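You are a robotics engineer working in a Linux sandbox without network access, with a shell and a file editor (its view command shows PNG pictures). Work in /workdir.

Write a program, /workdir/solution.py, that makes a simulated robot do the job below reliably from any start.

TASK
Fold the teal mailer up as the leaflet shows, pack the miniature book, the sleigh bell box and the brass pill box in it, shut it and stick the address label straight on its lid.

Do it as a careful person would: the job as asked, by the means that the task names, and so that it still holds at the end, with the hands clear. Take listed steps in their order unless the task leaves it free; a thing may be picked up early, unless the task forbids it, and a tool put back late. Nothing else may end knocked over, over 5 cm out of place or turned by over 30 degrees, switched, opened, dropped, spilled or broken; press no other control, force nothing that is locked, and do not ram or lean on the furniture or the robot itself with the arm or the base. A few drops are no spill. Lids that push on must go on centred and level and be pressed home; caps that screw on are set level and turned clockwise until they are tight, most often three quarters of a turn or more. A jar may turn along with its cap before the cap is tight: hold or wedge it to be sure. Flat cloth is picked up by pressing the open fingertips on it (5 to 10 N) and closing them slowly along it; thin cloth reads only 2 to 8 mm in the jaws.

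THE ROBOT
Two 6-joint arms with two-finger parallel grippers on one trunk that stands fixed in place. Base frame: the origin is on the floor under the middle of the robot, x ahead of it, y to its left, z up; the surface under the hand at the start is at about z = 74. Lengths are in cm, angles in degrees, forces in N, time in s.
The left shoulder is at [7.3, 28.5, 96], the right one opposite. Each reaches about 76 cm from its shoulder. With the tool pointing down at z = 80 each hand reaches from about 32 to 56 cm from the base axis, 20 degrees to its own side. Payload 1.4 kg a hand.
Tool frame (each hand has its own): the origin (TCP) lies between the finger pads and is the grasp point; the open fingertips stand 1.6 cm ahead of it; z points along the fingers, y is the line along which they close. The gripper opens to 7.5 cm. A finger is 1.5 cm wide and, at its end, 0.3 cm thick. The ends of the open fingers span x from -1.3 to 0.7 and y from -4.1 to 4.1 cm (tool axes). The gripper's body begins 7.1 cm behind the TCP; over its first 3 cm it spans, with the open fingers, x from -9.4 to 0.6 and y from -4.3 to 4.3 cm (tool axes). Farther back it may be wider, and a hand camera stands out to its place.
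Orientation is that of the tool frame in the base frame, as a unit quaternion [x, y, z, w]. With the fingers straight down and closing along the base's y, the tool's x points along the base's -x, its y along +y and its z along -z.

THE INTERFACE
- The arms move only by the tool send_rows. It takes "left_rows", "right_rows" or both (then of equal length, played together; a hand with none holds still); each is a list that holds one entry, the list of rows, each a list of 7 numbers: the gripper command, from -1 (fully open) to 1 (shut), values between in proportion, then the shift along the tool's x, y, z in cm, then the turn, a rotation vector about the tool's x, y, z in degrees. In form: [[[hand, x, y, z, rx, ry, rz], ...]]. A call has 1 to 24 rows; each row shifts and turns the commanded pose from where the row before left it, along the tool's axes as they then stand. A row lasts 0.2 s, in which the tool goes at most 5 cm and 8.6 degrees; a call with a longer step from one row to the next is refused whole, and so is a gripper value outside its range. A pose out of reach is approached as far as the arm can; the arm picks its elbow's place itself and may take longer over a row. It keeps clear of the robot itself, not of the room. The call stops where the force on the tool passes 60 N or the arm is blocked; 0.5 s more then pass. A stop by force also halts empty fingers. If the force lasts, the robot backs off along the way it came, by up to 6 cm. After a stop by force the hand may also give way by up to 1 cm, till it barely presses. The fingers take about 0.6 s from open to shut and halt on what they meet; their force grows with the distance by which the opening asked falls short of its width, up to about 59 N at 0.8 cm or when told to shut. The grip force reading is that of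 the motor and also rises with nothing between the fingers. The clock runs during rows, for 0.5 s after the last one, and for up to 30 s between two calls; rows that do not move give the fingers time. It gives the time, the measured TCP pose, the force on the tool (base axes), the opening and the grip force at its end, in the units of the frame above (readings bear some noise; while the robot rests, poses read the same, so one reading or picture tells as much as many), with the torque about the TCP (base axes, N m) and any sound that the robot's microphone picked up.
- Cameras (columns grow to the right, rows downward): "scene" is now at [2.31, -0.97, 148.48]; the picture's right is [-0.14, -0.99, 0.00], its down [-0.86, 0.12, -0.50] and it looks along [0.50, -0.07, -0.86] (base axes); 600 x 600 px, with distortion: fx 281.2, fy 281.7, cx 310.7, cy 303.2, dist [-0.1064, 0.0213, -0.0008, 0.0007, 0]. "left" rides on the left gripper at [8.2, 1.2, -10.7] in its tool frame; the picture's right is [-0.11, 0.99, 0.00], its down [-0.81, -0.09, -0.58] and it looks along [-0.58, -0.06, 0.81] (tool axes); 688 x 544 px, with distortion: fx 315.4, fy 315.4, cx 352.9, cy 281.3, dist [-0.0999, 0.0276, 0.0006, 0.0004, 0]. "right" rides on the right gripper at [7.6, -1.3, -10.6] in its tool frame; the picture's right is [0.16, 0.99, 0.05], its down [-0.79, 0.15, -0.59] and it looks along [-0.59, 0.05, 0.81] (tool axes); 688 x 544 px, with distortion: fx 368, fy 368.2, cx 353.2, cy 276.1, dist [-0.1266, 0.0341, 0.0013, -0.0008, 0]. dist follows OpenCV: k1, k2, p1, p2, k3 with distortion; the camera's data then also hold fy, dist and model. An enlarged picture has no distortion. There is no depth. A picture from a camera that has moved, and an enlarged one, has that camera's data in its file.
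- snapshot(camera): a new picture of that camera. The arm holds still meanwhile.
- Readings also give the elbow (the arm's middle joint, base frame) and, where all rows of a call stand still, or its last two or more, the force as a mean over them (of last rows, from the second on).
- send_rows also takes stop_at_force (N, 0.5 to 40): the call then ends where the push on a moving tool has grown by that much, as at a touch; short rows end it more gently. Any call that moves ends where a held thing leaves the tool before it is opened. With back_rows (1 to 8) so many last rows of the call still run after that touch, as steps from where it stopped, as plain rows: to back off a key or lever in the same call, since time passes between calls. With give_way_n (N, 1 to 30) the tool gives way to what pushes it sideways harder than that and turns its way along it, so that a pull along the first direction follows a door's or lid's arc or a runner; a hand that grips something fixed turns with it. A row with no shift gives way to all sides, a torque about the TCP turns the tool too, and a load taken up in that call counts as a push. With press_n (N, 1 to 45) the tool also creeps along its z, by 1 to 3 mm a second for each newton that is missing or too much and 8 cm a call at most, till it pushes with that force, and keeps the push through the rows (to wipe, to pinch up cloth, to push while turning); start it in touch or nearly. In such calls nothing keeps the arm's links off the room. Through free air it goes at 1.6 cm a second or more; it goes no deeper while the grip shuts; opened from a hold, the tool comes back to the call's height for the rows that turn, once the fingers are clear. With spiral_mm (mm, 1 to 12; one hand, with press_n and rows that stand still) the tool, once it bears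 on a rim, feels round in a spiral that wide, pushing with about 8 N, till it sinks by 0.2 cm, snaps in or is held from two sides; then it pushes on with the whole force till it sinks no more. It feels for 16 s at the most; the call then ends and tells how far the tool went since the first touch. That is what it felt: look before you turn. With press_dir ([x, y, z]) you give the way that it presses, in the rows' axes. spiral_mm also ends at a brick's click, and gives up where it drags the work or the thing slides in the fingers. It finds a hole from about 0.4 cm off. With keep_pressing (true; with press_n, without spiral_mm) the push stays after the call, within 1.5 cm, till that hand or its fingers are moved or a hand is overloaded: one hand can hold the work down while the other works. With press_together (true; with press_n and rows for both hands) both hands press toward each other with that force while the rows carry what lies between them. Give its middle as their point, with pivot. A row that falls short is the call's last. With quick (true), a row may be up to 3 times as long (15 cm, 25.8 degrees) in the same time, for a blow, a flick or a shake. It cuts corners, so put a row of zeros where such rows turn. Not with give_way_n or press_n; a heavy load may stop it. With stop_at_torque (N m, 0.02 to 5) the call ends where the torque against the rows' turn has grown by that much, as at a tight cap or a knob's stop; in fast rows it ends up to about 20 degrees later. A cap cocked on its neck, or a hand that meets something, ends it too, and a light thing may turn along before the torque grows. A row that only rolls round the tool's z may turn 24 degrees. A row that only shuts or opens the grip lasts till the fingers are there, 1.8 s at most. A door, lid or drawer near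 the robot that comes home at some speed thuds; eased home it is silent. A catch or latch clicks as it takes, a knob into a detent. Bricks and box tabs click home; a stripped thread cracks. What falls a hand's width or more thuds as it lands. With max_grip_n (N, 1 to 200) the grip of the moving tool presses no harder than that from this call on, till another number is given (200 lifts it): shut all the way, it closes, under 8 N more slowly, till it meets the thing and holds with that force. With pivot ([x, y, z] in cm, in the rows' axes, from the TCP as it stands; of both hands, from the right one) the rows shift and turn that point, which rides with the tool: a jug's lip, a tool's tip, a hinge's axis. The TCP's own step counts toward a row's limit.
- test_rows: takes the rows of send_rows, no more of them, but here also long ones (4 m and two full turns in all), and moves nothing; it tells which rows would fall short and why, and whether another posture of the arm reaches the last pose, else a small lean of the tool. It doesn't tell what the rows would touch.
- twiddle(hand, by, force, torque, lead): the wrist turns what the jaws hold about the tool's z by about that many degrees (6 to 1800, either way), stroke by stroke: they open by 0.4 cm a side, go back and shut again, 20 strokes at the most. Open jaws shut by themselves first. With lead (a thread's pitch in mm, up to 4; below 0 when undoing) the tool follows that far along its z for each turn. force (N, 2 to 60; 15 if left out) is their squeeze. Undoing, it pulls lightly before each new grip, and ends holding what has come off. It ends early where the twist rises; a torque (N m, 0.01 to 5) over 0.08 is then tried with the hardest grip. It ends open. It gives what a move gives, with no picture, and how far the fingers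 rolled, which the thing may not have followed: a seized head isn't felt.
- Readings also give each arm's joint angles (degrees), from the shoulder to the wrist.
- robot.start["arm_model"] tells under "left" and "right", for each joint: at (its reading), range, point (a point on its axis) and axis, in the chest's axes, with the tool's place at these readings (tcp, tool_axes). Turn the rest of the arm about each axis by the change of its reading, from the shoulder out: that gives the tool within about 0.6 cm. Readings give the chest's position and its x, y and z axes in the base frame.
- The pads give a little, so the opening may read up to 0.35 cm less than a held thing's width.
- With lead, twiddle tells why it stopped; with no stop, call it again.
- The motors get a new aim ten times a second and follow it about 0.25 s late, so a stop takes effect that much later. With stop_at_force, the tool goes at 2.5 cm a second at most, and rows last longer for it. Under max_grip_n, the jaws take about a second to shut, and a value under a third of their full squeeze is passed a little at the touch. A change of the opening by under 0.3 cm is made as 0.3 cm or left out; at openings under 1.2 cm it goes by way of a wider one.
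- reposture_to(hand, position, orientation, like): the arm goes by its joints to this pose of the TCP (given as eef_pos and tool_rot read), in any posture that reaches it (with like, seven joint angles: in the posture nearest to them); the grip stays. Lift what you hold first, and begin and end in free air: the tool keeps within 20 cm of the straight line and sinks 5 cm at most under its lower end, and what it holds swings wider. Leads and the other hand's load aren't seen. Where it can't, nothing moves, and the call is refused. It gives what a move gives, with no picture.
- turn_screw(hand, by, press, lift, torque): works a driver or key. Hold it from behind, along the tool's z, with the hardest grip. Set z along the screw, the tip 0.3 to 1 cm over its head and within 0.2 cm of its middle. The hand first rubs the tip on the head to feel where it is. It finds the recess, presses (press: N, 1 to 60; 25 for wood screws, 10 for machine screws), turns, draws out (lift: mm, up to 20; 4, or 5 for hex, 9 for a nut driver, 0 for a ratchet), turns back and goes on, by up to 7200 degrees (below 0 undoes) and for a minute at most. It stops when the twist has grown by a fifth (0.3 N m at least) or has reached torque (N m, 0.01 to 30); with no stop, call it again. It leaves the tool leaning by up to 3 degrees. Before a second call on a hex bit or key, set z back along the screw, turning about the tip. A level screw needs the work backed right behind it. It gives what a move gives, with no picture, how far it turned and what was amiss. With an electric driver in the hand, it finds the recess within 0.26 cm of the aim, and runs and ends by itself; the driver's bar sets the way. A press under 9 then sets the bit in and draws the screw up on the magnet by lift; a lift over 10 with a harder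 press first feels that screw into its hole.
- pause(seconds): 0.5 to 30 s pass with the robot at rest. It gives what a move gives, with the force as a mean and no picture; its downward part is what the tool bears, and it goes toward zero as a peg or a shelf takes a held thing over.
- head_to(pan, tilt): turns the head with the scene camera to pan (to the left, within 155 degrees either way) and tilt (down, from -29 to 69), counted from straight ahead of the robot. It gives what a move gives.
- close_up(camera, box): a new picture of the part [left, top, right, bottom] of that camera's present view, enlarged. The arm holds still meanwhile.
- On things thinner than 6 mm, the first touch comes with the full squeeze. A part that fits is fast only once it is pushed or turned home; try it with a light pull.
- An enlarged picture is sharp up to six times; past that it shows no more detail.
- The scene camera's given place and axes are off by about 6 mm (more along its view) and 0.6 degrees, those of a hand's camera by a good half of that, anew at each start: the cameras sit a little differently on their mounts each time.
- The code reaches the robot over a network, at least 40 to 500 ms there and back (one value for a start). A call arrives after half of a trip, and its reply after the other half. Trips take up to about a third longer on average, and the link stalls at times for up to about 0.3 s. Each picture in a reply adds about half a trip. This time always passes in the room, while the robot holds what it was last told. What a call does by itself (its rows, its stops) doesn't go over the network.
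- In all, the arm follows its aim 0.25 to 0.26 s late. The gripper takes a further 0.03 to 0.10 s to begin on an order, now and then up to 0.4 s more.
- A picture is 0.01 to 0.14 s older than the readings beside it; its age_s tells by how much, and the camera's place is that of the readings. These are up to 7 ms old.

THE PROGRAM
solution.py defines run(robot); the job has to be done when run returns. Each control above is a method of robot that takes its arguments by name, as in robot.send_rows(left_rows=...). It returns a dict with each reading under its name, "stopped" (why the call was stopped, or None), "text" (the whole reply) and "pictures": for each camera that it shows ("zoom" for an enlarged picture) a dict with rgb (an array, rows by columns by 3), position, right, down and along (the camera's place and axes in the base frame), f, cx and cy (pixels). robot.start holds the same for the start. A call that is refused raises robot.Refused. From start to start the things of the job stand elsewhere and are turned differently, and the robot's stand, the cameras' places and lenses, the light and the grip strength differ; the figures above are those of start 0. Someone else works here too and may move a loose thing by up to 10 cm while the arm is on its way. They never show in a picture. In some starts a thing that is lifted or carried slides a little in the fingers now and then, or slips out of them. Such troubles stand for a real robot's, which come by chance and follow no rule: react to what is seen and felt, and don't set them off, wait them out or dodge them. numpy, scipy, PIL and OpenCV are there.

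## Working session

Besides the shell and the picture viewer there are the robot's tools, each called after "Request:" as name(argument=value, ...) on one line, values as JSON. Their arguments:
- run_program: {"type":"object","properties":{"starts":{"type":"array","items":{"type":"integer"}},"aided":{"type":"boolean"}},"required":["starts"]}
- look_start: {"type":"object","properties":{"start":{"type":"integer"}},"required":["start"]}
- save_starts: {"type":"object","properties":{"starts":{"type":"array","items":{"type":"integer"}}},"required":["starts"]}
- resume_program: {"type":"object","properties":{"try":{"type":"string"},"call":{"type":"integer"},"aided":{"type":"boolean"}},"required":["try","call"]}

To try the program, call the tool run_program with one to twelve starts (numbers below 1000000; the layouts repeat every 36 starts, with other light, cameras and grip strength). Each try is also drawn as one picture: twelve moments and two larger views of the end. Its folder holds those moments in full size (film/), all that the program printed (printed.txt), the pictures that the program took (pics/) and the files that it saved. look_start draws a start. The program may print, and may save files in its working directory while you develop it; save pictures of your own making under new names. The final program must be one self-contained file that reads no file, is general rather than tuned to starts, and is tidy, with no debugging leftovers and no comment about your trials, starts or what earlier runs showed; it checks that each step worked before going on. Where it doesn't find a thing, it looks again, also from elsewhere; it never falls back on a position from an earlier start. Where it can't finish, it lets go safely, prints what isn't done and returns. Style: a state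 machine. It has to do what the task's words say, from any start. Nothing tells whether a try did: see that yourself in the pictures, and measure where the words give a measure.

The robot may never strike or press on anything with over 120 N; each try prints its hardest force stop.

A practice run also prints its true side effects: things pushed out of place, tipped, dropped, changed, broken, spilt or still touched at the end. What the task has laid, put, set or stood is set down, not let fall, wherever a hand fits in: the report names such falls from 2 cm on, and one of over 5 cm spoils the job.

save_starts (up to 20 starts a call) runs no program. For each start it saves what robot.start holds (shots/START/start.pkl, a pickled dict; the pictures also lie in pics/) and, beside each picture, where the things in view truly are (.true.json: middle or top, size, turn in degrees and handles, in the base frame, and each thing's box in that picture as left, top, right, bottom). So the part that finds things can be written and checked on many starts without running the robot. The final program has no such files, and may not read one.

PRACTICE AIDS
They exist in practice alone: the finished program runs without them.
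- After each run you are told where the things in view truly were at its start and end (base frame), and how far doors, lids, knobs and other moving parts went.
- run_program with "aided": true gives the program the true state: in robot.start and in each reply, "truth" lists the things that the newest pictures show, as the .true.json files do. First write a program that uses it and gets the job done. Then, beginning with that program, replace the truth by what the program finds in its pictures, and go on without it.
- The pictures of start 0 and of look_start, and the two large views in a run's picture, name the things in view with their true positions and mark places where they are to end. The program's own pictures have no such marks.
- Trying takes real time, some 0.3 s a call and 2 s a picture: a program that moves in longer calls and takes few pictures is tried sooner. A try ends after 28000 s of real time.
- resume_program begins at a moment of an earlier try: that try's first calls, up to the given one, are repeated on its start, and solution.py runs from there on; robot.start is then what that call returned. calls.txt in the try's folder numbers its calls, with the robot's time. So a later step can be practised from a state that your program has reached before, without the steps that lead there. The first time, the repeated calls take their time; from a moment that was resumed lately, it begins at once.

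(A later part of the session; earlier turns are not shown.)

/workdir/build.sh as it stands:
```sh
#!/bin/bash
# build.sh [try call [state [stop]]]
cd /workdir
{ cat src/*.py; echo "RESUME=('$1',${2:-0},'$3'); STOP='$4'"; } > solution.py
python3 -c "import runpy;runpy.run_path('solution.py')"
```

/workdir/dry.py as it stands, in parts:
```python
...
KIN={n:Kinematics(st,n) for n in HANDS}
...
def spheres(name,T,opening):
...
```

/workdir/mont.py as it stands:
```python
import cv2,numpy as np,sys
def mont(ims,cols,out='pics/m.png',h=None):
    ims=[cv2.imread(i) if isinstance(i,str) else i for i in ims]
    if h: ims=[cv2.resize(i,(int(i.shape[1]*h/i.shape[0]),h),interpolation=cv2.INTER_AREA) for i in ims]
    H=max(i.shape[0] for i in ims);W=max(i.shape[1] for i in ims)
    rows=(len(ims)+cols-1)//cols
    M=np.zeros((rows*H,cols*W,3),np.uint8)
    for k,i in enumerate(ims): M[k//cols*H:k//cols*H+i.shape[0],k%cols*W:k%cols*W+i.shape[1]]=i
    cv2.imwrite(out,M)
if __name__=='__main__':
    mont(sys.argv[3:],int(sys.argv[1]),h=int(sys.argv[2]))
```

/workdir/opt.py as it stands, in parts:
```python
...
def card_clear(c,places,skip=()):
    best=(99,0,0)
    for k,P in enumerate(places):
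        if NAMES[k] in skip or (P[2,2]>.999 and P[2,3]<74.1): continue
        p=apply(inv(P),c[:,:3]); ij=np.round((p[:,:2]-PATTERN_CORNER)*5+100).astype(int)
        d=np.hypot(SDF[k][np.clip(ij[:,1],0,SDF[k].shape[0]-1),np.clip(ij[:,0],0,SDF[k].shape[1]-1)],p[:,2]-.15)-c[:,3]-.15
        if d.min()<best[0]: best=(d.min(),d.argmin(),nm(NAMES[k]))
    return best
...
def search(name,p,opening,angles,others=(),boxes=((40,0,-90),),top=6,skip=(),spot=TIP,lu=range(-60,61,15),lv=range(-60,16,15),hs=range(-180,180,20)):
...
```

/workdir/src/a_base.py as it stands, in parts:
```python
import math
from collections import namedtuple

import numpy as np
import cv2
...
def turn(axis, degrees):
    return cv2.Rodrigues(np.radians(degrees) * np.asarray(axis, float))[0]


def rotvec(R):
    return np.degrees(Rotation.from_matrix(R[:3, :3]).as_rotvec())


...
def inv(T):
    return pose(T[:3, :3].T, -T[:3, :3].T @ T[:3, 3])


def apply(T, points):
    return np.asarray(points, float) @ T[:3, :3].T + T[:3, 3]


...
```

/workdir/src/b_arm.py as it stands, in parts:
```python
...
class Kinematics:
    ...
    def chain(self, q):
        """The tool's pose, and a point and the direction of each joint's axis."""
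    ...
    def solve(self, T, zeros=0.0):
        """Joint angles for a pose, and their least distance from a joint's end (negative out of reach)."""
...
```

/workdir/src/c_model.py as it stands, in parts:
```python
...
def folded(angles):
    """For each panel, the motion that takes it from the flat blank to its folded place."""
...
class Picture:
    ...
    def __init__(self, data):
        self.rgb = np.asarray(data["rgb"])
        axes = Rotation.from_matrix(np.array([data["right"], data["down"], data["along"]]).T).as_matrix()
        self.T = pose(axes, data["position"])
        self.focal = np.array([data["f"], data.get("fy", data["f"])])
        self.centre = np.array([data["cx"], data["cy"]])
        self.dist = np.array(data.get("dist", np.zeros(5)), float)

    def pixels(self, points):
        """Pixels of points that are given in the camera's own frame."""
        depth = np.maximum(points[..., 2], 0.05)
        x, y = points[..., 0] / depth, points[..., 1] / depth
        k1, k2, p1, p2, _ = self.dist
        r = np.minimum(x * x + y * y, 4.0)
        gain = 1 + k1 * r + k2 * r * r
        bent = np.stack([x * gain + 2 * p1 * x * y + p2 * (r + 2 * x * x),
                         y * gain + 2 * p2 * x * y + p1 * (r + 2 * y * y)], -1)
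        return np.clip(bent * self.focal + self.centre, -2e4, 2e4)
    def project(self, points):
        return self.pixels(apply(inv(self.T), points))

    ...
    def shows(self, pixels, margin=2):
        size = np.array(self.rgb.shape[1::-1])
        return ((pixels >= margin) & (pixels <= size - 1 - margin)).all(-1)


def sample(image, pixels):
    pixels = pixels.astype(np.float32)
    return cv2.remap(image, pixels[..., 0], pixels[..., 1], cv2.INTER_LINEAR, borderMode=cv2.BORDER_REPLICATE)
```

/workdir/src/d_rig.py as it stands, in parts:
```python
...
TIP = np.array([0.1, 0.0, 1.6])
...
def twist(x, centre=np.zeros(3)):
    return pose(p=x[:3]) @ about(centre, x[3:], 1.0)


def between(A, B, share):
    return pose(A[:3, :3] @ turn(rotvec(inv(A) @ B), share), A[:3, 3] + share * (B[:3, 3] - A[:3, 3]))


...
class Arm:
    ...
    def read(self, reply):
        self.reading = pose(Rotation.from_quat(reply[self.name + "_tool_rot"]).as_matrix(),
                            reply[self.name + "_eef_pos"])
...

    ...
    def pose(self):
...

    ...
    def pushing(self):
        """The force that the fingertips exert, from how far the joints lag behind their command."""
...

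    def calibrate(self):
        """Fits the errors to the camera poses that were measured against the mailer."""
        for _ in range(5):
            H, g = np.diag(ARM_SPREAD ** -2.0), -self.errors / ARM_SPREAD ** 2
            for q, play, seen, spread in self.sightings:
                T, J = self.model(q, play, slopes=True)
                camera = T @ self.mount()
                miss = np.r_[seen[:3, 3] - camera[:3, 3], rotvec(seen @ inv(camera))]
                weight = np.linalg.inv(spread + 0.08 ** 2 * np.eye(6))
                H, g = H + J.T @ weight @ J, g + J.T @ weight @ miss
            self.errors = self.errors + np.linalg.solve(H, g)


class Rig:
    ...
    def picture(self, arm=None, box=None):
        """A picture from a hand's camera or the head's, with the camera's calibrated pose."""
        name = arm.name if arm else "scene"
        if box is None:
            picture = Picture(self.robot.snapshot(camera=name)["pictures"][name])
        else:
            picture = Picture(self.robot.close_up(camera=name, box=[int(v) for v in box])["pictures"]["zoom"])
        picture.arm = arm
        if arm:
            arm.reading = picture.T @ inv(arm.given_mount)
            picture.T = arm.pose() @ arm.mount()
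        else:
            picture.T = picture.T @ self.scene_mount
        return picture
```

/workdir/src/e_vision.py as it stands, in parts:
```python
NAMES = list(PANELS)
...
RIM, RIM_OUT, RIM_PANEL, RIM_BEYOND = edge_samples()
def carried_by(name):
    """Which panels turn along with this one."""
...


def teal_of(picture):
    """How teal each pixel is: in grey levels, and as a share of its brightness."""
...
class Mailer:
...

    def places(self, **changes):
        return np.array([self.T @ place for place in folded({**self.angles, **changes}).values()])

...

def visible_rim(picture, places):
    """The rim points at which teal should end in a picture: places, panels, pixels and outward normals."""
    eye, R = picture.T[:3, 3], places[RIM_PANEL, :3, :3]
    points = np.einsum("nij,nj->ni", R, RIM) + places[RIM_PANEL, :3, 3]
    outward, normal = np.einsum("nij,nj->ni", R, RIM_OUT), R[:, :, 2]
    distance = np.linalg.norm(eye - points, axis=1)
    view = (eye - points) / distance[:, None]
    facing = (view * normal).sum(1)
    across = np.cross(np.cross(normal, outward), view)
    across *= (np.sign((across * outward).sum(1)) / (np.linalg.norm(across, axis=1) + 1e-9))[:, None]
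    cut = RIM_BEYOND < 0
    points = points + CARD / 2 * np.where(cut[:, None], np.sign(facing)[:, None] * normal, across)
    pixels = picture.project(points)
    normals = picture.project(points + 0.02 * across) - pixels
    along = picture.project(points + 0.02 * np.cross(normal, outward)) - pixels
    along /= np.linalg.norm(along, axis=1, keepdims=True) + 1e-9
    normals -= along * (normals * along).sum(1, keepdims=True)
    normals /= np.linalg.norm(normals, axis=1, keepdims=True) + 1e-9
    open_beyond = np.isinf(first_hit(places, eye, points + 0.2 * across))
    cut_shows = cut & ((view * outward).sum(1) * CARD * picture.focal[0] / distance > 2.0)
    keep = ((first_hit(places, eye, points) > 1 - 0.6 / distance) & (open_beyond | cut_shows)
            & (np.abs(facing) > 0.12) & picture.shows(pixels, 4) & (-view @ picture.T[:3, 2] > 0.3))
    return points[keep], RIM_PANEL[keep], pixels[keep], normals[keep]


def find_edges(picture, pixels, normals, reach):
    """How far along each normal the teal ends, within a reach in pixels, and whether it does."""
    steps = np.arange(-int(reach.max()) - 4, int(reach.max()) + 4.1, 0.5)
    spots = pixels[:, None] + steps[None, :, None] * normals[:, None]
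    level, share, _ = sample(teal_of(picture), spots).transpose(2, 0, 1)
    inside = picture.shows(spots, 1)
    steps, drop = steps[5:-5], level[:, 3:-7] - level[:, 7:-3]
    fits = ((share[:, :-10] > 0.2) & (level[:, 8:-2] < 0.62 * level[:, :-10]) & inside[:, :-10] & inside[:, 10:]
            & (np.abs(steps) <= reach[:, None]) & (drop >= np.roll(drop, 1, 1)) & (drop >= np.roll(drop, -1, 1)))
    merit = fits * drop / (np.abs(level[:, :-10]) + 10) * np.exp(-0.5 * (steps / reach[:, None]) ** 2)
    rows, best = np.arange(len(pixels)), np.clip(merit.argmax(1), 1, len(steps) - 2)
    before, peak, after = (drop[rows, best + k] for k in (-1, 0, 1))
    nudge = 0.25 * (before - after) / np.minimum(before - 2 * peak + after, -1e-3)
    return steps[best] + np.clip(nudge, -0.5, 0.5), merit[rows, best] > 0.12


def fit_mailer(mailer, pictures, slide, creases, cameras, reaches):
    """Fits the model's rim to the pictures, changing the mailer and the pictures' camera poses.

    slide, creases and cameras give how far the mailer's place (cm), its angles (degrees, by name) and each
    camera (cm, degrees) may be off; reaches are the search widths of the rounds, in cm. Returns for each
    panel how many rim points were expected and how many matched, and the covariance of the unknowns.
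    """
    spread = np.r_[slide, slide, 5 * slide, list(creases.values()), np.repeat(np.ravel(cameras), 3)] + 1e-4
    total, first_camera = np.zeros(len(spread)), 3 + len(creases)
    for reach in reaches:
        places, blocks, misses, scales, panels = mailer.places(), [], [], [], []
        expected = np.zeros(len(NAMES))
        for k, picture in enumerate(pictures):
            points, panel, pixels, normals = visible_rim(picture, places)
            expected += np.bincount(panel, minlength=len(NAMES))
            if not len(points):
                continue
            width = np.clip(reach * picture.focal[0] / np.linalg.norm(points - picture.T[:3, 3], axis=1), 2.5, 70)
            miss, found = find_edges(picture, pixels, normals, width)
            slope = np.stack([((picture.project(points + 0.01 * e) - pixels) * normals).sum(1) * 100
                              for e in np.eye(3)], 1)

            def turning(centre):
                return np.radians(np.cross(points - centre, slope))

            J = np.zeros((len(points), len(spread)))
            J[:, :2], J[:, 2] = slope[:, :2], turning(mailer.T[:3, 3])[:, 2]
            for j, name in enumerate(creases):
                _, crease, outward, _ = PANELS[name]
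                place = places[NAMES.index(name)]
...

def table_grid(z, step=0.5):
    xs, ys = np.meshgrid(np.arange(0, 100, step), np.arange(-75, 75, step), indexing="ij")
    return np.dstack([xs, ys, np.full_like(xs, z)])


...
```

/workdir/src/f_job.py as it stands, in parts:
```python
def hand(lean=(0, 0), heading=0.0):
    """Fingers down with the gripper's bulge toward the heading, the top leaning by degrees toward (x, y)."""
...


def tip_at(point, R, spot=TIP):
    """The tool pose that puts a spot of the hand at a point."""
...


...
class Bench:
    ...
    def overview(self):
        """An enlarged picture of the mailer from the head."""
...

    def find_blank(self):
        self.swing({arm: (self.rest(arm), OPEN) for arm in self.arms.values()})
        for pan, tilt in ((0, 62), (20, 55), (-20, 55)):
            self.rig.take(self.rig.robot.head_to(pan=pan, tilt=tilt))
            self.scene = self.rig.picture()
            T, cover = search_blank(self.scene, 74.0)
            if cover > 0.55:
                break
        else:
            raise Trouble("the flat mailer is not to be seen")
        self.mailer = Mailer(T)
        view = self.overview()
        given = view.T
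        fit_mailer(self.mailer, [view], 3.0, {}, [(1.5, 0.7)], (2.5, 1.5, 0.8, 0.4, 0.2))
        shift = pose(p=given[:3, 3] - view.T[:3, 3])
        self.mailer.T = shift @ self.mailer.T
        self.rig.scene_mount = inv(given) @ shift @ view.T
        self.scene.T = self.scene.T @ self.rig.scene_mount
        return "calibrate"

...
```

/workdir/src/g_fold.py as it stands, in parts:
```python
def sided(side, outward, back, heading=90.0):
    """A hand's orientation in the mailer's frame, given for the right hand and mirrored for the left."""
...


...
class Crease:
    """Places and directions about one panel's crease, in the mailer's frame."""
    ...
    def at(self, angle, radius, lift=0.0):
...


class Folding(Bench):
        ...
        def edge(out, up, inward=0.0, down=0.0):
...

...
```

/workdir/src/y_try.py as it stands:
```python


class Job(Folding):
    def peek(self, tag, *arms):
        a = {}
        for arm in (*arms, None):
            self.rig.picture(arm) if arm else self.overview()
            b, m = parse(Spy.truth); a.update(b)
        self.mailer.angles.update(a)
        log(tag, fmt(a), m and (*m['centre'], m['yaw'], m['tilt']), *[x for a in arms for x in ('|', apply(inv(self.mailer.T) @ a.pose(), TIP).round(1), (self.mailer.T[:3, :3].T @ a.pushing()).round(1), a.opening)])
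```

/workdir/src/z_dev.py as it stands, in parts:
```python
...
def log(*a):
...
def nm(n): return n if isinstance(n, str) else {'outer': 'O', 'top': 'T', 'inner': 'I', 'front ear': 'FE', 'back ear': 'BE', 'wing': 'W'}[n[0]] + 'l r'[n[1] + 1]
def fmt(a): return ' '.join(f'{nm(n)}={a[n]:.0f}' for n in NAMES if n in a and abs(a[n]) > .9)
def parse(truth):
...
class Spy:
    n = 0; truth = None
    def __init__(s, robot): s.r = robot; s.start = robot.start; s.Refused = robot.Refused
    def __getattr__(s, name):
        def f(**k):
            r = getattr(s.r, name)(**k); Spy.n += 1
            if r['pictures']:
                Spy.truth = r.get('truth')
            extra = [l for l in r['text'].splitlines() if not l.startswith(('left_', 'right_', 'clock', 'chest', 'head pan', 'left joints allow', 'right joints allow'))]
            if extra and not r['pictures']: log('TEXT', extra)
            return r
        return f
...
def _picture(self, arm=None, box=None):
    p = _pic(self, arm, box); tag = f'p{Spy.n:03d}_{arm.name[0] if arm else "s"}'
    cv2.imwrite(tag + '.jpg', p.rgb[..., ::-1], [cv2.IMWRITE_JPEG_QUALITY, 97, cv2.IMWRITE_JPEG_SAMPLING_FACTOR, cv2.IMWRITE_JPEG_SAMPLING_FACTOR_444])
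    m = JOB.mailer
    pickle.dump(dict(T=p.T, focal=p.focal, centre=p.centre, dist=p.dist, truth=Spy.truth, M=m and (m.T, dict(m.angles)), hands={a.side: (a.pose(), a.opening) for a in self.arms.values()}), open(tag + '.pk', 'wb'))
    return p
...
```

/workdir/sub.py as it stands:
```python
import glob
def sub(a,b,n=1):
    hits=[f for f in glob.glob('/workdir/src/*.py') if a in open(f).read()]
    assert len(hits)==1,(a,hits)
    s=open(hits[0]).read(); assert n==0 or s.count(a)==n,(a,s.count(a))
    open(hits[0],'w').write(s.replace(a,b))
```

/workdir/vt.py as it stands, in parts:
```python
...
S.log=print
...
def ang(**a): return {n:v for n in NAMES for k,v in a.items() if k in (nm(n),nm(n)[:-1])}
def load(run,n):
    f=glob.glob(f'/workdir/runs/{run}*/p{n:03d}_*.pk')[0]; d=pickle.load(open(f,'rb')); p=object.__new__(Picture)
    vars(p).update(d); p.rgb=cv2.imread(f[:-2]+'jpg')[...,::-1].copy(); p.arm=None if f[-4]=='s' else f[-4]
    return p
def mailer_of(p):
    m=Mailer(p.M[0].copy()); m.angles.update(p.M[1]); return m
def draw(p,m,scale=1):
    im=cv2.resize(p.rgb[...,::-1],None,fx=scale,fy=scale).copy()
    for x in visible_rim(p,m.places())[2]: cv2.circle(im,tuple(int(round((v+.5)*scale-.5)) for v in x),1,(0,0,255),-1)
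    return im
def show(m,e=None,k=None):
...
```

View /workdir/pics/m.png

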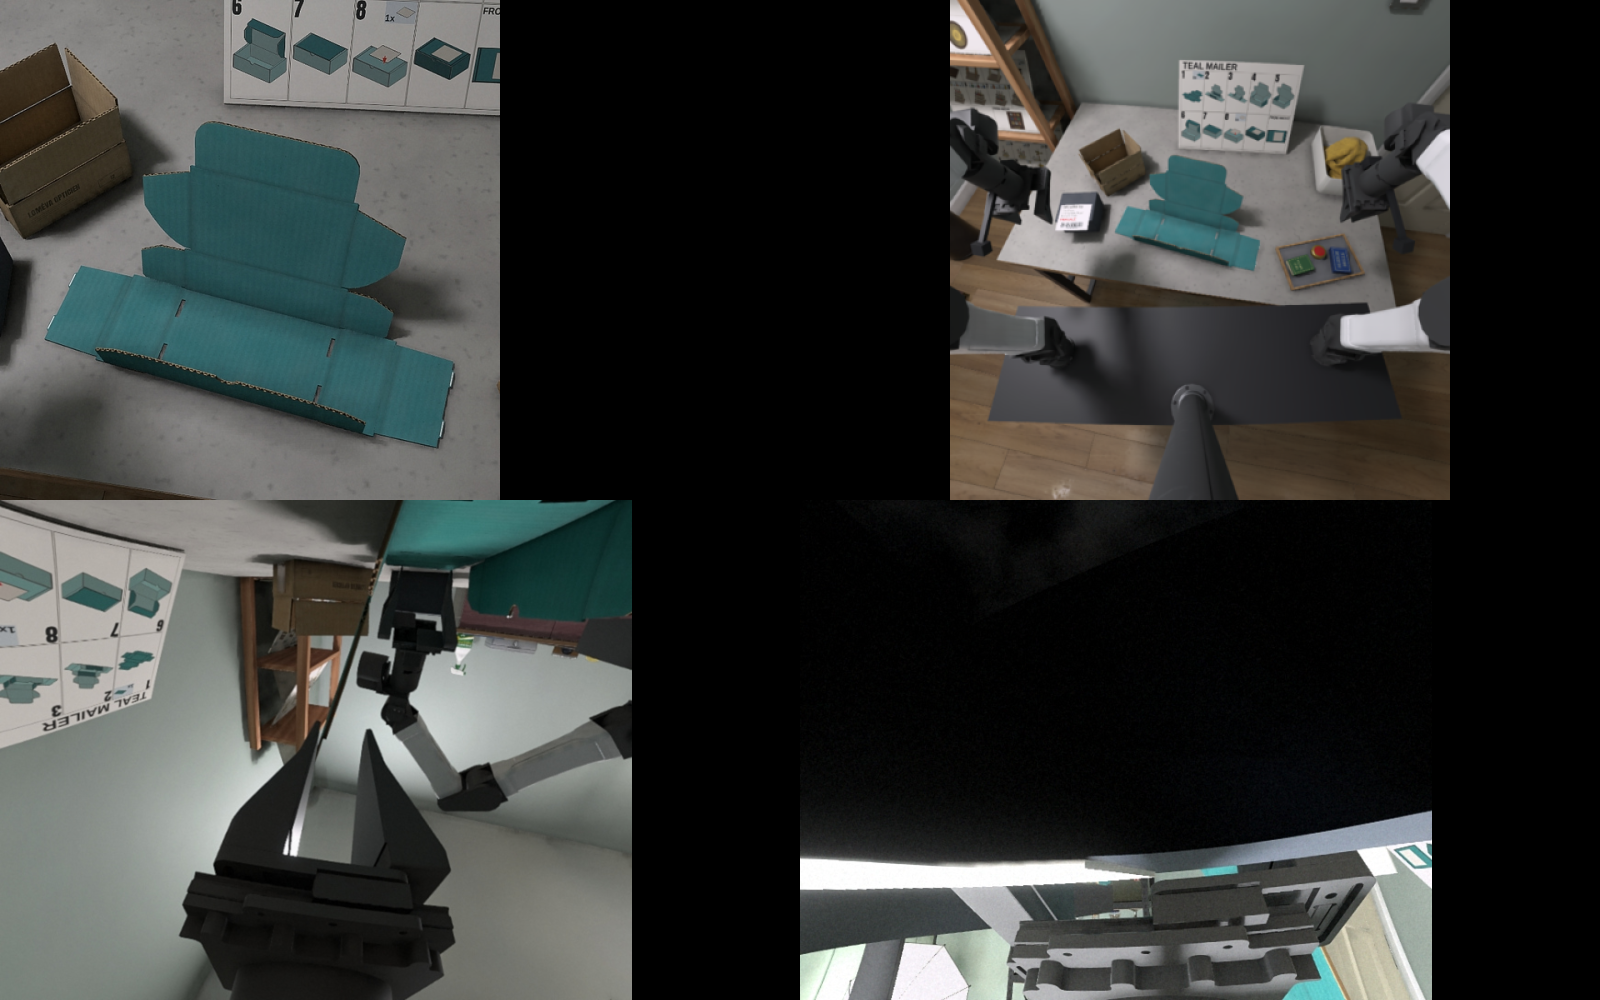

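```bash
cd /workdir && cat > e.py <<'EOF'
from sub import sub
sub('''        self.dist = np.array(data.get("dist", np.zeros(5)), float)
''','''        self.dist = np.array(data.get("dist", np.zeros(5)), float)
        self.hidden = np.zeros(self.rgb.shape[:2], np.uint8)

    def hide(self, solids):
        """Marks the pixels that convex solids cover, each given by its corners."""
        for corners in solids:
            local = apply(inv(self.T), corners)
            local = local[local[:, 2] > 0.2 * np.linalg.norm(local, axis=1)]
            if len(local) > 2:
                cv2.fillConvexPoly(self.hidden, cv2.convexHull(self.pixels(local).astype(np.int32)), 1)
''')
sub('''        return ((pixels >= margin) & (pixels <= size - 1 - margin)).all(-1)
''','''        cells = np.clip(np.round(pixels), 0, size - 1).astype(int)
        return (((pixels >= margin) & (pixels <= size - 1 - margin)).all(-1)
                & (self.hidden[cells[..., 1], cells[..., 0]] == 0))
''')
sub('''    def calibrate(self):
        """Fits the errors''','''    def solids(self):
        """Convex hulls that enclose the arm and its hand."""
        T, half = self.pose(), self.opening / 2
        parts = [block((-9.7, 0.9), (-4.6, 4.6), (-10.5, -6.8)), block((-8, -1), (-3.5, 3.5), (-20, -10)),
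                 np.vstack([block((-1, 0), (-1.2, 1.2), (-13, -10)), self.camera_at + block(*[(-2, 2)] * 2, (-3.5, 0))])]
        for s in (-1, 1):
            parts += [np.vstack([block((-0.6, 0.8), (half - 0.15, half + 0.45), (1.75,)),
                                 block((-6.5, 0.9), (half - 0.15, half + 2.2), (-4.4,))]) * [1, s, 1],
                      block((-9.6, 0.9), (half - 0.15, half + 2.4), (-7, -4.2)) * [1, s, 1]]
        joints, cube = self.kinematics.chain(self.kinematics.solve(T)[0])[1], block(*[(-4, 4)] * 3)
        return [apply(T, part) for part in parts] + [np.vstack([a + cube, b + cube])
                                                     for a, b in zip(joints[1:4], joints[2:5])]

    def calibrate(self):
        """Fits the errors''')
sub('''def between(A''','''def block(xs, ys, zs):
    return np.array(list(product(xs, ys, zs)), float)


def between(A''')
sub('from collections import namedtuple\n','from collections import namedtuple\nfrom itertools import product\n')
sub('''            picture.T = picture.T @ self.scene_mount
''','''            picture.T = picture.T @ self.scene_mount
        for other in self.arms.values():
            picture.hide(other.solids()[:5] if other is arm else other.solids())
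''')
sub('''        parts = [block((-9.7, 0.9), (-4.6, 4.6), (-10.5, -6.8)), block((-8, -1), (-3.5, 3.5), (-20, -10)),
                 np.vstack([block((-1, 0), (-1.2, 1.2), (-13, -10)), self.camera_at + block(*[(-2, 2)] * 2, (-3.5, 0))])]
''','''        parts = [block((-9.7, 0.9), (-4.6, 4.6), (-10.5, -6.8))]
''')
sub('''        joints, cube = self''','''        parts += [block((-8, -1), (-3.5, 3.5), (-20, -10)),
                  np.vstack([block((-1, 0), (-1.2, 1.2), (-13, -10)),
                             self.camera_at + block((-2, 3), (-2.3, 2.3), (-3.5, 1))])]
        joints, cube = self''')
sub('"""Convex hulls that enclose the arm and its hand."""','"""Convex hulls around the arm; the first five, the gripper, show in its own camera."""')
sub('def fit_mailer(mailer, pictures, slide, creases, cameras, reaches):','def fit_mailer(mailer, pictures, slide, creases, cameras, reaches, using=None):')
sub('visible_rim(picture, places)\n            expected','visible_rim(picture, places, using)\n            expected')
sub('def visible_rim(picture, places):','def visible_rim(picture, places, using=None):')
sub('''    return points[keep], RIM''','''    if using is not None:
        keep &= using[RIM_PANEL]
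    return points[keep], RIM''')
sub('''            width = np.clip(reach * picture.focal[0] / np.linalg.norm(points - picture.T[:3, 3], axis=1), 2.5, 70)
''','''            width = in_pixels(picture, points, reach)
''')
sub('''def fit_mailer(''','''def in_pixels(picture, points, length):
    return np.clip(length * picture.focal[0] / np.linalg.norm(points - picture.T[:3, 3], axis=1), 2.5, 70)


def fit_mailer(''')
sub('''def table_grid''','''def agreement(places, pictures, using, reach):
    """How many rim points of some panels meet an edge in the pictures, less a share of those that do not."""
    total = 0.0
    for picture in pictures:
        points, _, pixels, normals = visible_rim(picture, places, using)
        if len(points):
            width = in_pixels(picture, points, reach)
            miss, found = find_edges(picture, pixels, normals, width)
            total += (found * (1 - 0.5 * (miss / width) ** 2) - 0.35).sum()
    return total


def track_mailer(mailer, pictures, slide, ranges):
    """Finds the mailer anew after it slid by up to so many cm and creases moved within (low, high) ranges."""
    cameras = [(0.15, 0.4) if picture.arm else (0.02, 0.02) for picture in pictures]

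    def steady(unknown):
        return ~np.any([carried_by(name) for name in unknown] + [np.zeros(len(NAMES), bool)], axis=0)

    reaches = [reach for reach in (3.0, 2.2, 1.5, 1.0, 0.7) if reach < 1.2 * slide] + [0.5, 0.3]
    fit_mailer(mailer, pictures, slide, {}, cameras, reaches, steady(ranges))
    unknown = sorted(ranges, key=NAMES.index)
    for k, name in enumerate(unknown):
        using, (low, high) = carried_by(name) & steady(unknown[k + 1:]), ranges[name]
        mailer.angles[name] = max(np.arange(low, high + 1, 2.0 if using.sum() > 3 else 4.0),
                                  key=lambda angle: agreement(mailer.places({name: angle}), pictures, using, 0.35))
    loose = {name: 6.0 if name in ranges else 1.5 for name in NAMES[1:]}
    return fit_mailer(mailer, pictures, min(slide, 0.3), loose, cameras, (0.5, 0.3, 0.2, 0.2))[:2]


def table_grid''')
sub('''    def places(self, **changes):
        return np.array([self.T @ place for place in folded({**self.angles, **changes}).values()])''','''    def places(self, angles=None):
        return np.array([self.T @ place for place in folded({**self.angles, **(angles or {})}).values()])''')
sub("dist=p.dist, truth","dist=p.dist, hidden=cv2.imencode('.png', p.hidden)[1], truth")
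EOF
python3 e.py && ./build.sh && python3 - <<'EOF'
import re
s=open('vt.py').read()
s=s.replace("    return p\n","    p.hidden=cv2.imdecode(d['hidden'],0) if 'hidden' in d else np.zeros(p.rgb.shape[:2],np.uint8)\n    return p\n",1)
s=s.replace("im=cv2.resize(p.rgb[...,::-1],None","im=cv2.resize(np.where(p.hidden[...,None]>0,p.rgb[...,::-1]//2+np.uint8([60,0,60]),p.rgb[...,::-1]),None")
open('vt.py','w').write(s)
EOF
cat > t.py <<'EOF'
from vt import *
ims=[]
for n in (151,147):
    p=load('024',n); m=mailer_of(p); m.angles['lid']=0; t=time.time()
    e,k=track_mailer(m,[p],3,{'front':(60,110),'back':(50,110),('wing',1):(-20,30)}); show(m,e,k); print(time.time()-t)
    ims.append(draw(p,m))
mont(ims,2)
EOF
python3 t.py
```

```text
[40.64  1.4  74.65] -107.1 front=81 back=77 tuck=1 Ol=-1 Tl=1 Il=1 FEl=-1 BEl=-1 Or=-1 FEr=-2 Wr=3 floor:82/83 front:81/82 back:0/4 lid:2/4 tuck:53/53 Ol:17/17 Tl:2/2 Il:44/49 FEl:24/24 BEl:18/19 Wl:33/33 Or:16/16 Tr:2/2 Ir:46/49 FEr:24/24 BEr:18/18 Wr:33/33
0.4808816909790039
[40.59  1.42 74.65] -107.0 front=60 back=76 lid=1 tuck=1 FEl=-1 BEl=-2 FEr=-1 BEr=-1 Wr=3 floor:44/48 front:0/39 back:0/4 lid:2/4 tuck:51/53 Ol:4/5 Tl:2/2 Il:24/49 FEl:0/17 BEl:14/14 Wl:33/33 Or:7/7 Tr:2/2 Ir:47/49 FEr:0/17 BEr:18/18 Wr:33/33
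0.48528122901916504
```

View /workdir/pics/m.png

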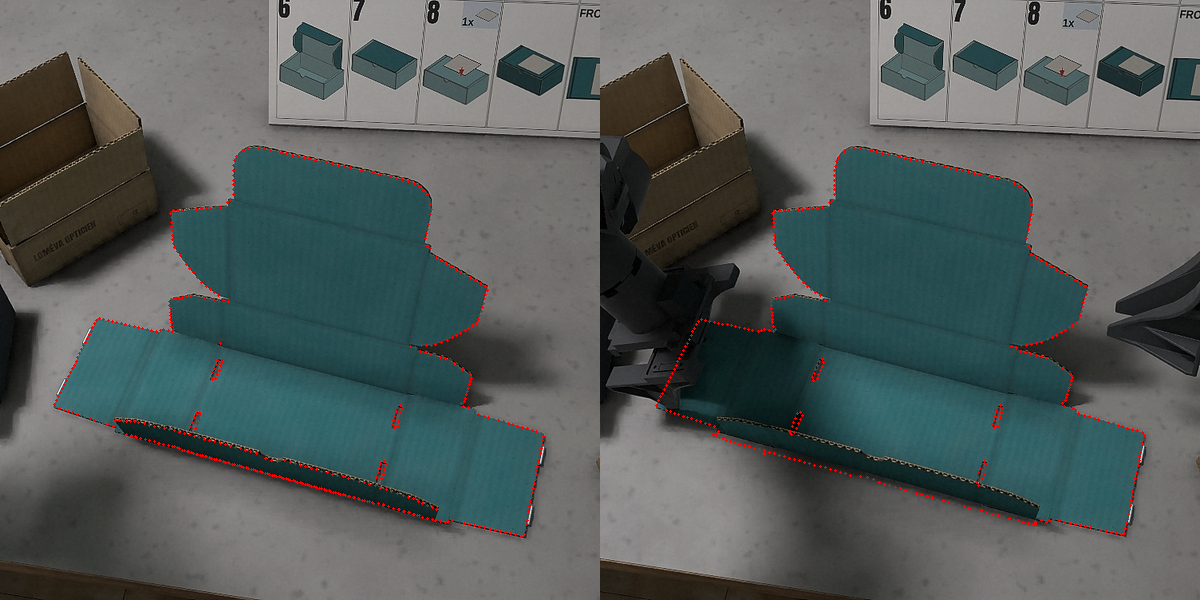

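```bash
cd /workdir && cat > t.py <<'EOF'
from vt import *
for n in (151,147):
    p=load('024',n); m=mailer_of(p); m.angles['lid']=0; show(m)
    us=~(carried_by('front')|carried_by('back'))
    for r in (3.0, 2.2, 1.5, 1.0, 0.7,.5,.3):
        e,k,_=fit_mailer(m,[p],3,{},[(.02,.02)],[r],us); show(m,e,k)
    print([round(agreement(m.places({'front':a}),[p],carried_by('front'),.35)) for a in range(60,110,4)])
EOF
python3 t.py
```

```text
[41.72  0.77 74.65] -101.8 front=82 back=41 FEl=-1 BEl=-1 Or=-1 FEr=-1 BEr=-1 Wr=2 
[41.71  1.12 74.65] -106.6 front=82 back=41 FEl=-1 BEl=-1 Or=-1 FEr=-1 BEr=-1 Wr=2 floor:61/85 Ol:16/18 Tl:2/2 Il:47/49 Or:13/20 Tr:1/2 Ir:31/49
[41.17  1.23 74.65] -107.7 front=82 back=41 FEl=-1 BEl=-1 Or=-1 FEr=-1 BEr=-1 Wr=2 floor:24/85 Ol:5/18 Tl:2/2 Il:48/49 Or:5/20 Tr:2/2 Ir:46/49
[40.73  1.38 74.65] -107.1 front=82 back=41 FEl=-1 BEl=-1 Or=-1 FEr=-1 BEr=-1 Wr=2 floor:36/85 Ol:3/18 Tl:1/2 Il:48/49 Or:7/20 Tr:2/2 Ir:49/49
[40.64  1.41 74.65] -107.0 front=82 back=41 FEl=-1 BEl=-1 Or=-1 FEr=-1 BEr=-1 Wr=2 floor:83/85 Ol:17/18 Tl:2/2 Il:49/49 Or:18/20 Tr:2/2 Ir:49/49
[40.64  1.41 74.65] -107.0 front=82 back=41 FEl=-1 BEl=-1 Or=-1 FEr=-1 BEr=-1 Wr=2 floor:83/85 Ol:17/18 Tl:2/2 Il:49/49 Or:18/20 Tr:2/2 Ir:49/49
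[40.63  1.4  74.65] -107.0 front=82 back=41 FEl=-1 BEl=-1 Or=-1 FEr=-1 BEr=-1 Wr=2 floor:83/85 Ol:17/18 Tl:2/2 Il:49/49 Or:18/20 Tr:2/2 Ir:49/49
[40.62  1.4  74.65] -107.0 front=82 back=41 FEl=-1 BEl=-1 Or=-1 FEr=-1 BEr=-1 Wr=2 floor:83/85 Ol:17/18 Tl:2/2 Il:47/49 Or:18/20 Tr:2/2 Ir:46/49
[-24, 0, 0, 0, 26, 82, 54, 18, 12, 9, 9, 8, 8]
[41.72  0.77 74.65] -101.8 front=82 back=41 Ol=2 FEl=-1 BEl=-3 Or=-1 FEr=-1 BEr=-2 Wr=-17 
[41.47  0.92 74.65] -105.9 front=82 back=41 Ol=2 FEl=-1 BEl=-3 Or=-1 FEr=-1 BEr=-2 Wr=-17 floor:57/85 Ol:17/18 Tl:2/2 Il:24/49 Or:12/21 Tr:1/2 Ir:31/49
[41.41  1.06 74.65] -108.5 front=82 back=41 Ol=2 FEl=-1 BEl=-3 Or=-1 FEr=-1 BEr=-2 Wr=-17 floor:27/85 Ol:12/17 Tl:1/2 Il:0/49 Or:6/22 Tr:2/2 Ir:46/49
[41.78  1.01 74.65] -110.2 front=82 back=41 Ol=2 FEl=-1 BEl=-3 Or=-1 FEr=-1 BEr=-2 Wr=-17 floor:37/85 Ol:12/17 Tl:0/2 Il:0/49 Or:7/22 Tr:2/2 Ir:49/49
[41.77  1.03 74.65] -110.7 front=82 back=41 Ol=2 FEl=-1 BEl=-3 Or=-1 FEr=-1 BEr=-2 Wr=-17 floor:16/85 Ol:11/17 Tl:0/2 Il:0/49 Or:10/22 Tr:1/2 Ir:48/49
[41.74  1.07 74.65] -110.6 front=82 back=41 Ol=2 FEl=-1 BEl=-3 Or=-1 FEr=-1 BEr=-2 Wr=-17 floor:16/85 Ol:10/17 Tl:0/2 Il:1/49 Or:4/22 Tr:1/2 Ir:40/49
[41.65  1.1  74.65] -110.2 front=82 back=41 Ol=2 FEl=-1 BEl=-3 Or=-1 FEr=-1 BEr=-2 Wr=-17 floor:14/85 Ol:7/17 Tl:0/2 Il:0/49 Or:3/22 Tr:1/2 Ir:37/49
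[41.65  1.12 74.65] -110.0 front=82 back=41 Ol=2 FEl=-1 BEl=-3 Or=-1 FEr=-1 BEr=-2 Wr=-17 floor:10/85 Ol:4/17 Tl:0/2 Il:0/49 Or:0/22 Tr:0/2 Ir:27/49
[3, 0, 0, 0, -14, -31, -36, -34, -31, -32, -32, -34, -34]
```

```bash
cd /workdir && cat > e.py <<'EOF'
from sub import sub
s=open('src/e_vision.py').read()
a=s.index('def find_edges'); b=s.index('def in_pixels')
s=s[:a]+'''def edge_profiles(picture, pixels, normals, reach):
    """Along each normal: the steps in pixels, how fast the teal drops, and how clearly it ends there."""
    steps = np.arange(-int(reach) - 4, int(reach) + 4.1, 0.5)
    spots = pixels[:, None] + steps[None, :, None] * normals[:, None]
    level, share, _ = sample(teal_of(picture), spots).transpose(2, 0, 1)
    inside = picture.shows(spots, 1)
    drop = level[:, 3:-7] - level[:, 7:-3]
    ends = ((share[:, :-10] > 0.2) & (level[:, 8:-2] < 0.62 * level[:, :-10]) & inside[:, :-10] & inside[:, 10:]
            & (drop >= np.roll(drop, 1, 1)) & (drop >= np.roll(drop, -1, 1)))
    return steps[5:-5], drop, ends * drop / (np.abs(level[:, :-10]) + 10)


def find_edges(picture, pixels, normals, reach):
    """How far along each normal the teal ends, within a reach in pixels, and whether it does."""
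    steps, drop, merit = edge_profiles(picture, pixels, normals, reach.max())
    merit = merit * (np.abs(steps) <= reach[:, None]) * np.exp(-0.5 * (steps / reach[:, None]) ** 2)
    rows, best = np.arange(len(pixels)), np.clip(merit.argmax(1), 1, len(steps) - 2)
    before, peak, after = (drop[rows, best + k] for k in (-1, 0, 1))
    nudge = 0.25 * (before - after) / np.minimum(before - 2 * peak + after, -1e-3)
    return steps[best] + np.clip(nudge, -0.5, 0.5), merit[rows, best] > 0.12


def edge_slopes(picture, points, pixels, normals):
    """By how many pixels each rim point moves along its normal for a cm along each axis."""
    return np.stack([((picture.project(points + 0.01 * e) - pixels) * normals).sum(1) * 100 for e in np.eye(3)], 1)


def search_place(mailer, picture, slide, using):
    """Slides and turns the mailer on the table to where most rim points of some panels meet an edge."""
    points, _, pixels, normals = visible_rim(picture, mailer.places(), using)
    if len(points) < 20:
        return
    scale = picture.focal[0] / np.linalg.norm(mailer.T[:3, 3] - picture.T[:3, 3])
    steps, _, merit = edge_profiles(picture, pixels, normals, 2 * slide * scale)
    near = np.minimum(cv2.GaussianBlur(np.float32(merit > 0.12), (0, 1), 0.5 * scale) * 1.25 * scale, 1)
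    slope = edge_slopes(picture, points, pixels, normals)
    J = np.c_[slope[:, :2], np.radians(np.cross(points - mailer.T[:3, 3], slope)[:, 2])]
    shifts = np.linspace(-slide, slide, 2 * math.ceil(slide / 0.3) + 1)
    moves = block(shifts, shifts, 4 * shifts)
    cells = np.clip(np.round((moves @ J.T - steps[0]) * 2), 0, len(steps) - 1).astype(int)
    votes = near[np.arange(len(points)), cells].sum(1) - 3 * ((moves / [1, 1, 4] / slide) ** 2).sum(1)
    x, y, yaw = moves[votes.argmax()]
    mailer.T = twist([x, y, 0, 0, 0, yaw], mailer.T[:3, 3]) @ mailer.T


'''+s[b:]
open('src/e_vision.py','w').write(s)
sub('''            slope = np.stack([((picture.project(points + 0.01 * e) - pixels) * normals).sum(1) * 100
                              for e in np.eye(3)], 1)
''','''            slope = edge_slopes(picture, points, pixels, normals)
''')
sub('''    reaches = [reach for reach in (3.0, 2.2, 1.5, 1.0, 0.7) if reach < 1.2 * slide] + [0.5, 0.3]
    fit_mailer(mailer, pictures, slide, {}, cameras, reaches, steady(ranges))
''','''    for reach in (slide, slide / 3):
        search_place(mailer, pictures[0], reach, steady(ranges))
    fit_mailer(mailer, pictures, min(slide, 0.5), {}, cameras, (0.5, 0.3), steady(ranges))
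''')
sub('''    def find_blank(self):''','''    def look(self, ranges=(), slide=1.5, arms=()):
        """Measures the mailer's place and angles anew; ranges bound the creases that may have moved."""
        pictures = [self.overview(), *(self.rig.picture(arm) for arm in arms)]
        expected, matched = track_mailer(self.mailer, pictures, slide, dict(ranges))
        log('LOOK', self.mailer.T[:2, 3], round(rotvec(self.mailer.T)[2], 1), fmt(self.mailer.angles, 2.5), f'{matched.sum()}/{expected.sum():.0f}', *[f'{nm(n)}:{b}/{a:.0f}' for n, a, b in zip(NAMES, expected, matched) if a > 5 and b < .6 * a], '| true', truth_text())
        return matched.sum() / max(expected.sum(), 60)

    def find_blank(self):''')
sub("def fmt(a): return ' '.join(f'{nm(n)}={a[n]:.0f}' for n in NAMES if n in a and abs(a[n]) > .9)",
"""def fmt(a, least=.9): return ' '.join(f'{nm(n)}={a[n]:.0f}' for n in NAMES if n in a and abs(a[n]) > least)
def truth_text():
    a, m = parse(Spy.truth)
    return fmt(a, 2.5) + (f" @{m['centre'][0]},{m['centre'][1]},{m['yaw']:.0f}" + f" tilt{m['tilt']}" * (m['tilt'] > 0) if m else '')""")
sub("""                Spy.truth = r.get('truth')
""","""                Spy.truth = (Spy.truth if Spy.still else []) + (r.get('truth') or [])
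            Spy.still = bool(r['pictures'])
""")
sub("n = 0; truth = None","n = 0; truth = None; still = False")
open('src/y_try.py','w').write('''

class Job(Folding):
    def peek(self, tag, *arms):
        self.overview()
        for arm in arms: self.rig.picture(arm)
        self.feel(f'{tag} {truth_text()}', *arms)

    def feel(self, tag, *arms):
        log(tag, *[x for a in arms for x in ('|', apply(inv(self.mailer.T) @ a.pose(), TIP).round(1), (self.mailer.T[:3, :3].T @ a.pushing()).round(1), a.opening)])
''')
EOF
python3 e.py && ./build.sh && cat > t.py <<'EOF'
from vt import *
for n in (151,147):
    p=load('024',n); m=mailer_of(p); m.angles['lid']=0; t=time.time()
    e,k=track_mailer(m,[p],3,{'front':(60,110),'back':(50,110),('wing',1):(-20,30)}); show(m,e,k); print(time.time()-t)
EOF
python3 t.py
cat > t2.py <<'EOF'
from opt import *
B=((40,-3,-90),(41,8,-90))
A=ang(front=85,back=82)
pinT=tip_at((-1,0,.3),hand((-25,0),0))
print('pin'); search('left',(-1,0,.3),7.5,[A,ang(front=90,back=90,Ol=90,Tl=90,Il=90,FE=90,BE=90)],boxes=B,lv=[0],lu=range(-50,20,10),hs=(0,160,170,180))
for e in ('front ear','back ear'):
  for a in (0,60,110,160):
    c=Crease((e,1),A,(-7.4 if e[0]=='f' else 7.4)); p=c.at(a,4.2,-.8); print(e,a,p)
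    search('right',p,0,[{**A,('front ear',1):90,(e,1):a}],[(pinT,7.5)],boxes=B,top=5)
EOF
python3 t2.py
```

```text
[40.64  1.4  74.65] -107.1 front=81 back=77 tuck=1 Ol=-1 Tl=1 Il=1 FEl=-1 BEl=-1 Or=-1 FEr=-2 Wr=3 floor:82/83 front:81/82 back:0/4 lid:2/4 tuck:53/53 Ol:17/17 Tl:2/2 Il:46/49 FEl:24/24 BEl:18/19 Wl:33/33 Or:16/16 Tr:2/2 Ir:46/49 FEr:24/24 BEr:18/18 Wr:33/33
0.504265546798706
[40.64  1.4  74.65] -107.1 front=81 back=77 tuck=1 Ol=-1 FEl=-1 BEl=-1 Or=-1 FEr=-2 BEr=-1 Wr=3 floor:81/83 front:82/82 back:0/4 lid:2/4 tuck:51/53 Ol:15/16 Tl:2/2 Il:25/49 FEl:24/24 BEl:17/18 Wl:33/33 Or:17/17 Tr:2/2 Ir:45/49 FEr:24/24 BEr:18/18 Wr:33/33
0.5192546844482422
pin
-0.9 j5/tuck (0, 0, 0) | -1.0 j5/tuck (-10, 0, 0) | -1.1 j5/tuck (-20, 0, 0) | -1.2 j5/tuck (-30, 0, 0) | -1.3 j5/Wl (-50, 0, 0) | -1.3 j5/tuck (-40, 0, 0) | 
front ear 0 [13.69 -6.83  1.57]
0.5 fing/FEr (15, -30, -180) | 0.4 fing/FEr (30, -30, -180) | 0.4 fing/FEr (15, -15, -180) | 0.4 fing/FEr (30, -15, -180) | 0.4 fing/FEr (45, -15, -180) | 
front ear 60 [12.28 -2.81  1.93]
0.6 fing/FEr (60, -30, 60) | 0.6 fing/FEr (60, -15, -140) | 0.6 fing/FEr (45, -30, 60) | 0.5 fing/FEr (60, -30, 80) | 0.5 fing/FEr (45, -45, 60) | 
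front ear 110 [ 8.81 -1.83  2.01]
0.6 fing/FEr (60, 0, 120) | 0.5 fing/FEr (45, -15, 120) | 0.5 fing/FEr (45, -30, 120) | 0.4 fing/FEr (30, -15, 120) | 0.4 fing/FEr (30, -30, 120) | 
front ear 160 [ 5.82 -3.85  1.84]
0.3 fing/FEr (45, 0, 20) | 0.2 fing/FEr (30, 0, 20) | 0.2 fing/FEr (15, 0, 20) | 0.2 fing/FEr (60, 0, 120) | 0.2 fing/FEr (45, 0, 40) | 
back ear 0 [13.69  6.9   1.52]
0.3 fing/BEr (45, 15, 160) | 0.3 fing/BEr (30, 15, 20) | 0.2 fing/BEr (60, 15, 140) | 0.2 fing/BEr (45, 15, 140) | 0.2 fing/BEr (30, 15, 40) | 
back ear 60 [12.28  2.9   2.09]
0.5 fing/BEr (60, 15, 140) | 0.5 fing/BEr (60, 15, 120) | 0.5 fing/BEr (60, 0, 120) | 0.5 fing/BEr (60, 15, 100) | 0.4 fing/BEr (45, 15, 100) | 
back ear 110 [8.81 1.93 2.22]
0.6 fing/BEr (60, -30, 80) | 0.6 fing/BEr (60, -15, 60) | 0.6 fing/BEr (45, -30, 80) | 0.6 fing/BEr (60, -30, 60) | 0.6 fing/BEr (60, -15, 80) | 
back ear 160 [5.82 3.94 1.94]
0.5 fing/BEr (45, -30, 20) | 0.4 fing/BEr (45, -15, 20) | 0.4 fing/BEr (45, -30, 40) | 0.4 fing/FEr (45, -45, 60) | 0.4 fing/BEr (60, -15, -160) | 
```

```bash
cd /workdir && cat > po.py <<'EOF'
"""path optimiser: frames = [(t in 0..1, point, opening, angles, {panel pushed})] for the right hand; mirrored for the left"""
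from opt import *
from scipy.optimize import minimize
def mir(a): return {(n if isinstance(n,str) else (n[0],-n[1])):v for n,v in a.items()}
BOX=((40,-4,-90),(40,9,-90))
def prep(frames,others,boxes):
    ctx=[]
    for b in boxes:
        M=pose(turn(Z,b[2]),(*b[:2],74))
        for s,name,on in ((1,'right','left'),(-1,'left','right')):
            ot=[spheres(on,M@tip_at(np.array(p)*[s,1,1],sided(-s,*o)),w)[0] for p,o,w in others]
            for t,p,w,a,*sp in frames:
                ctx.append((t,s,name,M,np.array(p)*[s,1,1],w,[M@P for P in folded(a if s>0 else mir(a)).values()],ot,(sp[0] if sp else TIP)*np.array([1,s,1])))
    return ctx
def terms(o,s,name,M,p,w,places,ot,spot,tipfree=1.7,feeder=True,skip=()):
    T=M@tip_at(p,sided(s,*o),spot); q,sp=KIN[name].solve(T)
    c,t=spheres(name,T,w); nf=t!='fing'; r=[(sp/6-.5,'joint')]
    far=apply(inv(T),c[:,:3])[:,2]<1.6-tipfree
    r.append(((c[nf,2]-c[nf,3]-74.5).min(),'table'))
    r.append(((np.linalg.norm(c[:,:3]-np.clip(c[:,:3],[-12,-42,87],[16,42,89.5]),axis=1)-c[:,3]).min()-2,'chest'))
    d,i,n=card_clear(c[nf],places); r.append((d,f'{t[nf][i]}/{n}'))
    d,i,n=card_clear(c[far&~nf],places,[k if isinstance(k,str) else (k[0],k[1]*s) for k in skip]); r.append((2*d+.5,f'fing/{n}'))
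    if feeder:
        m=apply(inv(M),c[:,:3]); r.append(((np.linalg.norm(m-np.clip(m,[-60,-20,0],[-25,20,7.5]),axis=1)-c[:,3]).min(),'feeder'))
    for x in ot: r.append(((cdist(c[:,:3],x[:,:3])-c[:,3:]-x[:,3]).min()-2,'hh'))
    return min(r)
def optimise(frames,x0,others=(),boxes=BOX,it=250,**k):
    ctx=prep(frames,others,boxes); x0=np.array(x0,float); ts=np.linspace(0,1,len(x0))
    def ev(x):
        x=x.reshape(-1,3); return [(*terms([np.interp(c[0],ts,x[:,j]) for j in range(3)],*c[1:],**k),c[0],c[2][0]) for c in ctx]
    def f(x): return np.log(np.exp(-2*np.array([e[0] for e in ev(x)])).sum())/2+2e-5*(np.diff(x.reshape(-1,3),axis=0)**2).sum()
    x=x0.ravel()
    if it: x=minimize(f,x,method='Nelder-Mead',options=dict(maxfev=it,initial_simplex=np.vstack([x,x+10*np.eye(x.size)]))).x
    print(x.reshape(-1,3).round().tolist(),[f'{e[0]:.1f} {e[1]} {e[2]:.2f}{e[3]}' for e in sorted(ev(x))[:16:3]])
PIN=[((-4.3,-1,.3),(0,-25,90),5)]
EOF
cat > t2.py <<'EOF'
from po import *
A=ang(front=84,back=82)
for e,x0 in (('front ear',[(45,-20,110),(45,-10,110)]),('back ear',[(55,0,100),(45,-30,40)])):
    c=Crease((e,1),A,(-7.2 if e[0]=='f' else 7.2))
    optimise([(a/160,c.at(a,4.4,-.65),0,{**A,('front ear',1):90,(e,1):a}) for a in (0,50,100,135,160)],x0,PIN,boxes=BOX[:1])
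EOF
time python3 t2.py
```

```text
[[33.0, -27.0, 81.0], [55.0, -6.0, 123.0]] ['1.2 feeder 0.00l', '1.4 carr/FEr 1.00r', '1.7 body/Wr 0.84r', '2.3 fing/FEr 0.31r']
[[38.0, 16.0, 91.0], [50.0, -33.0, 51.0]] ['1.0 feeder 0.31l', '1.5 table 1.00l', '1.8 body/Wr 0.84r', '2.4 fing/BEr 0.31r']
real	0m7.028s
user	0m7.096s
sys	0m0.058s
```

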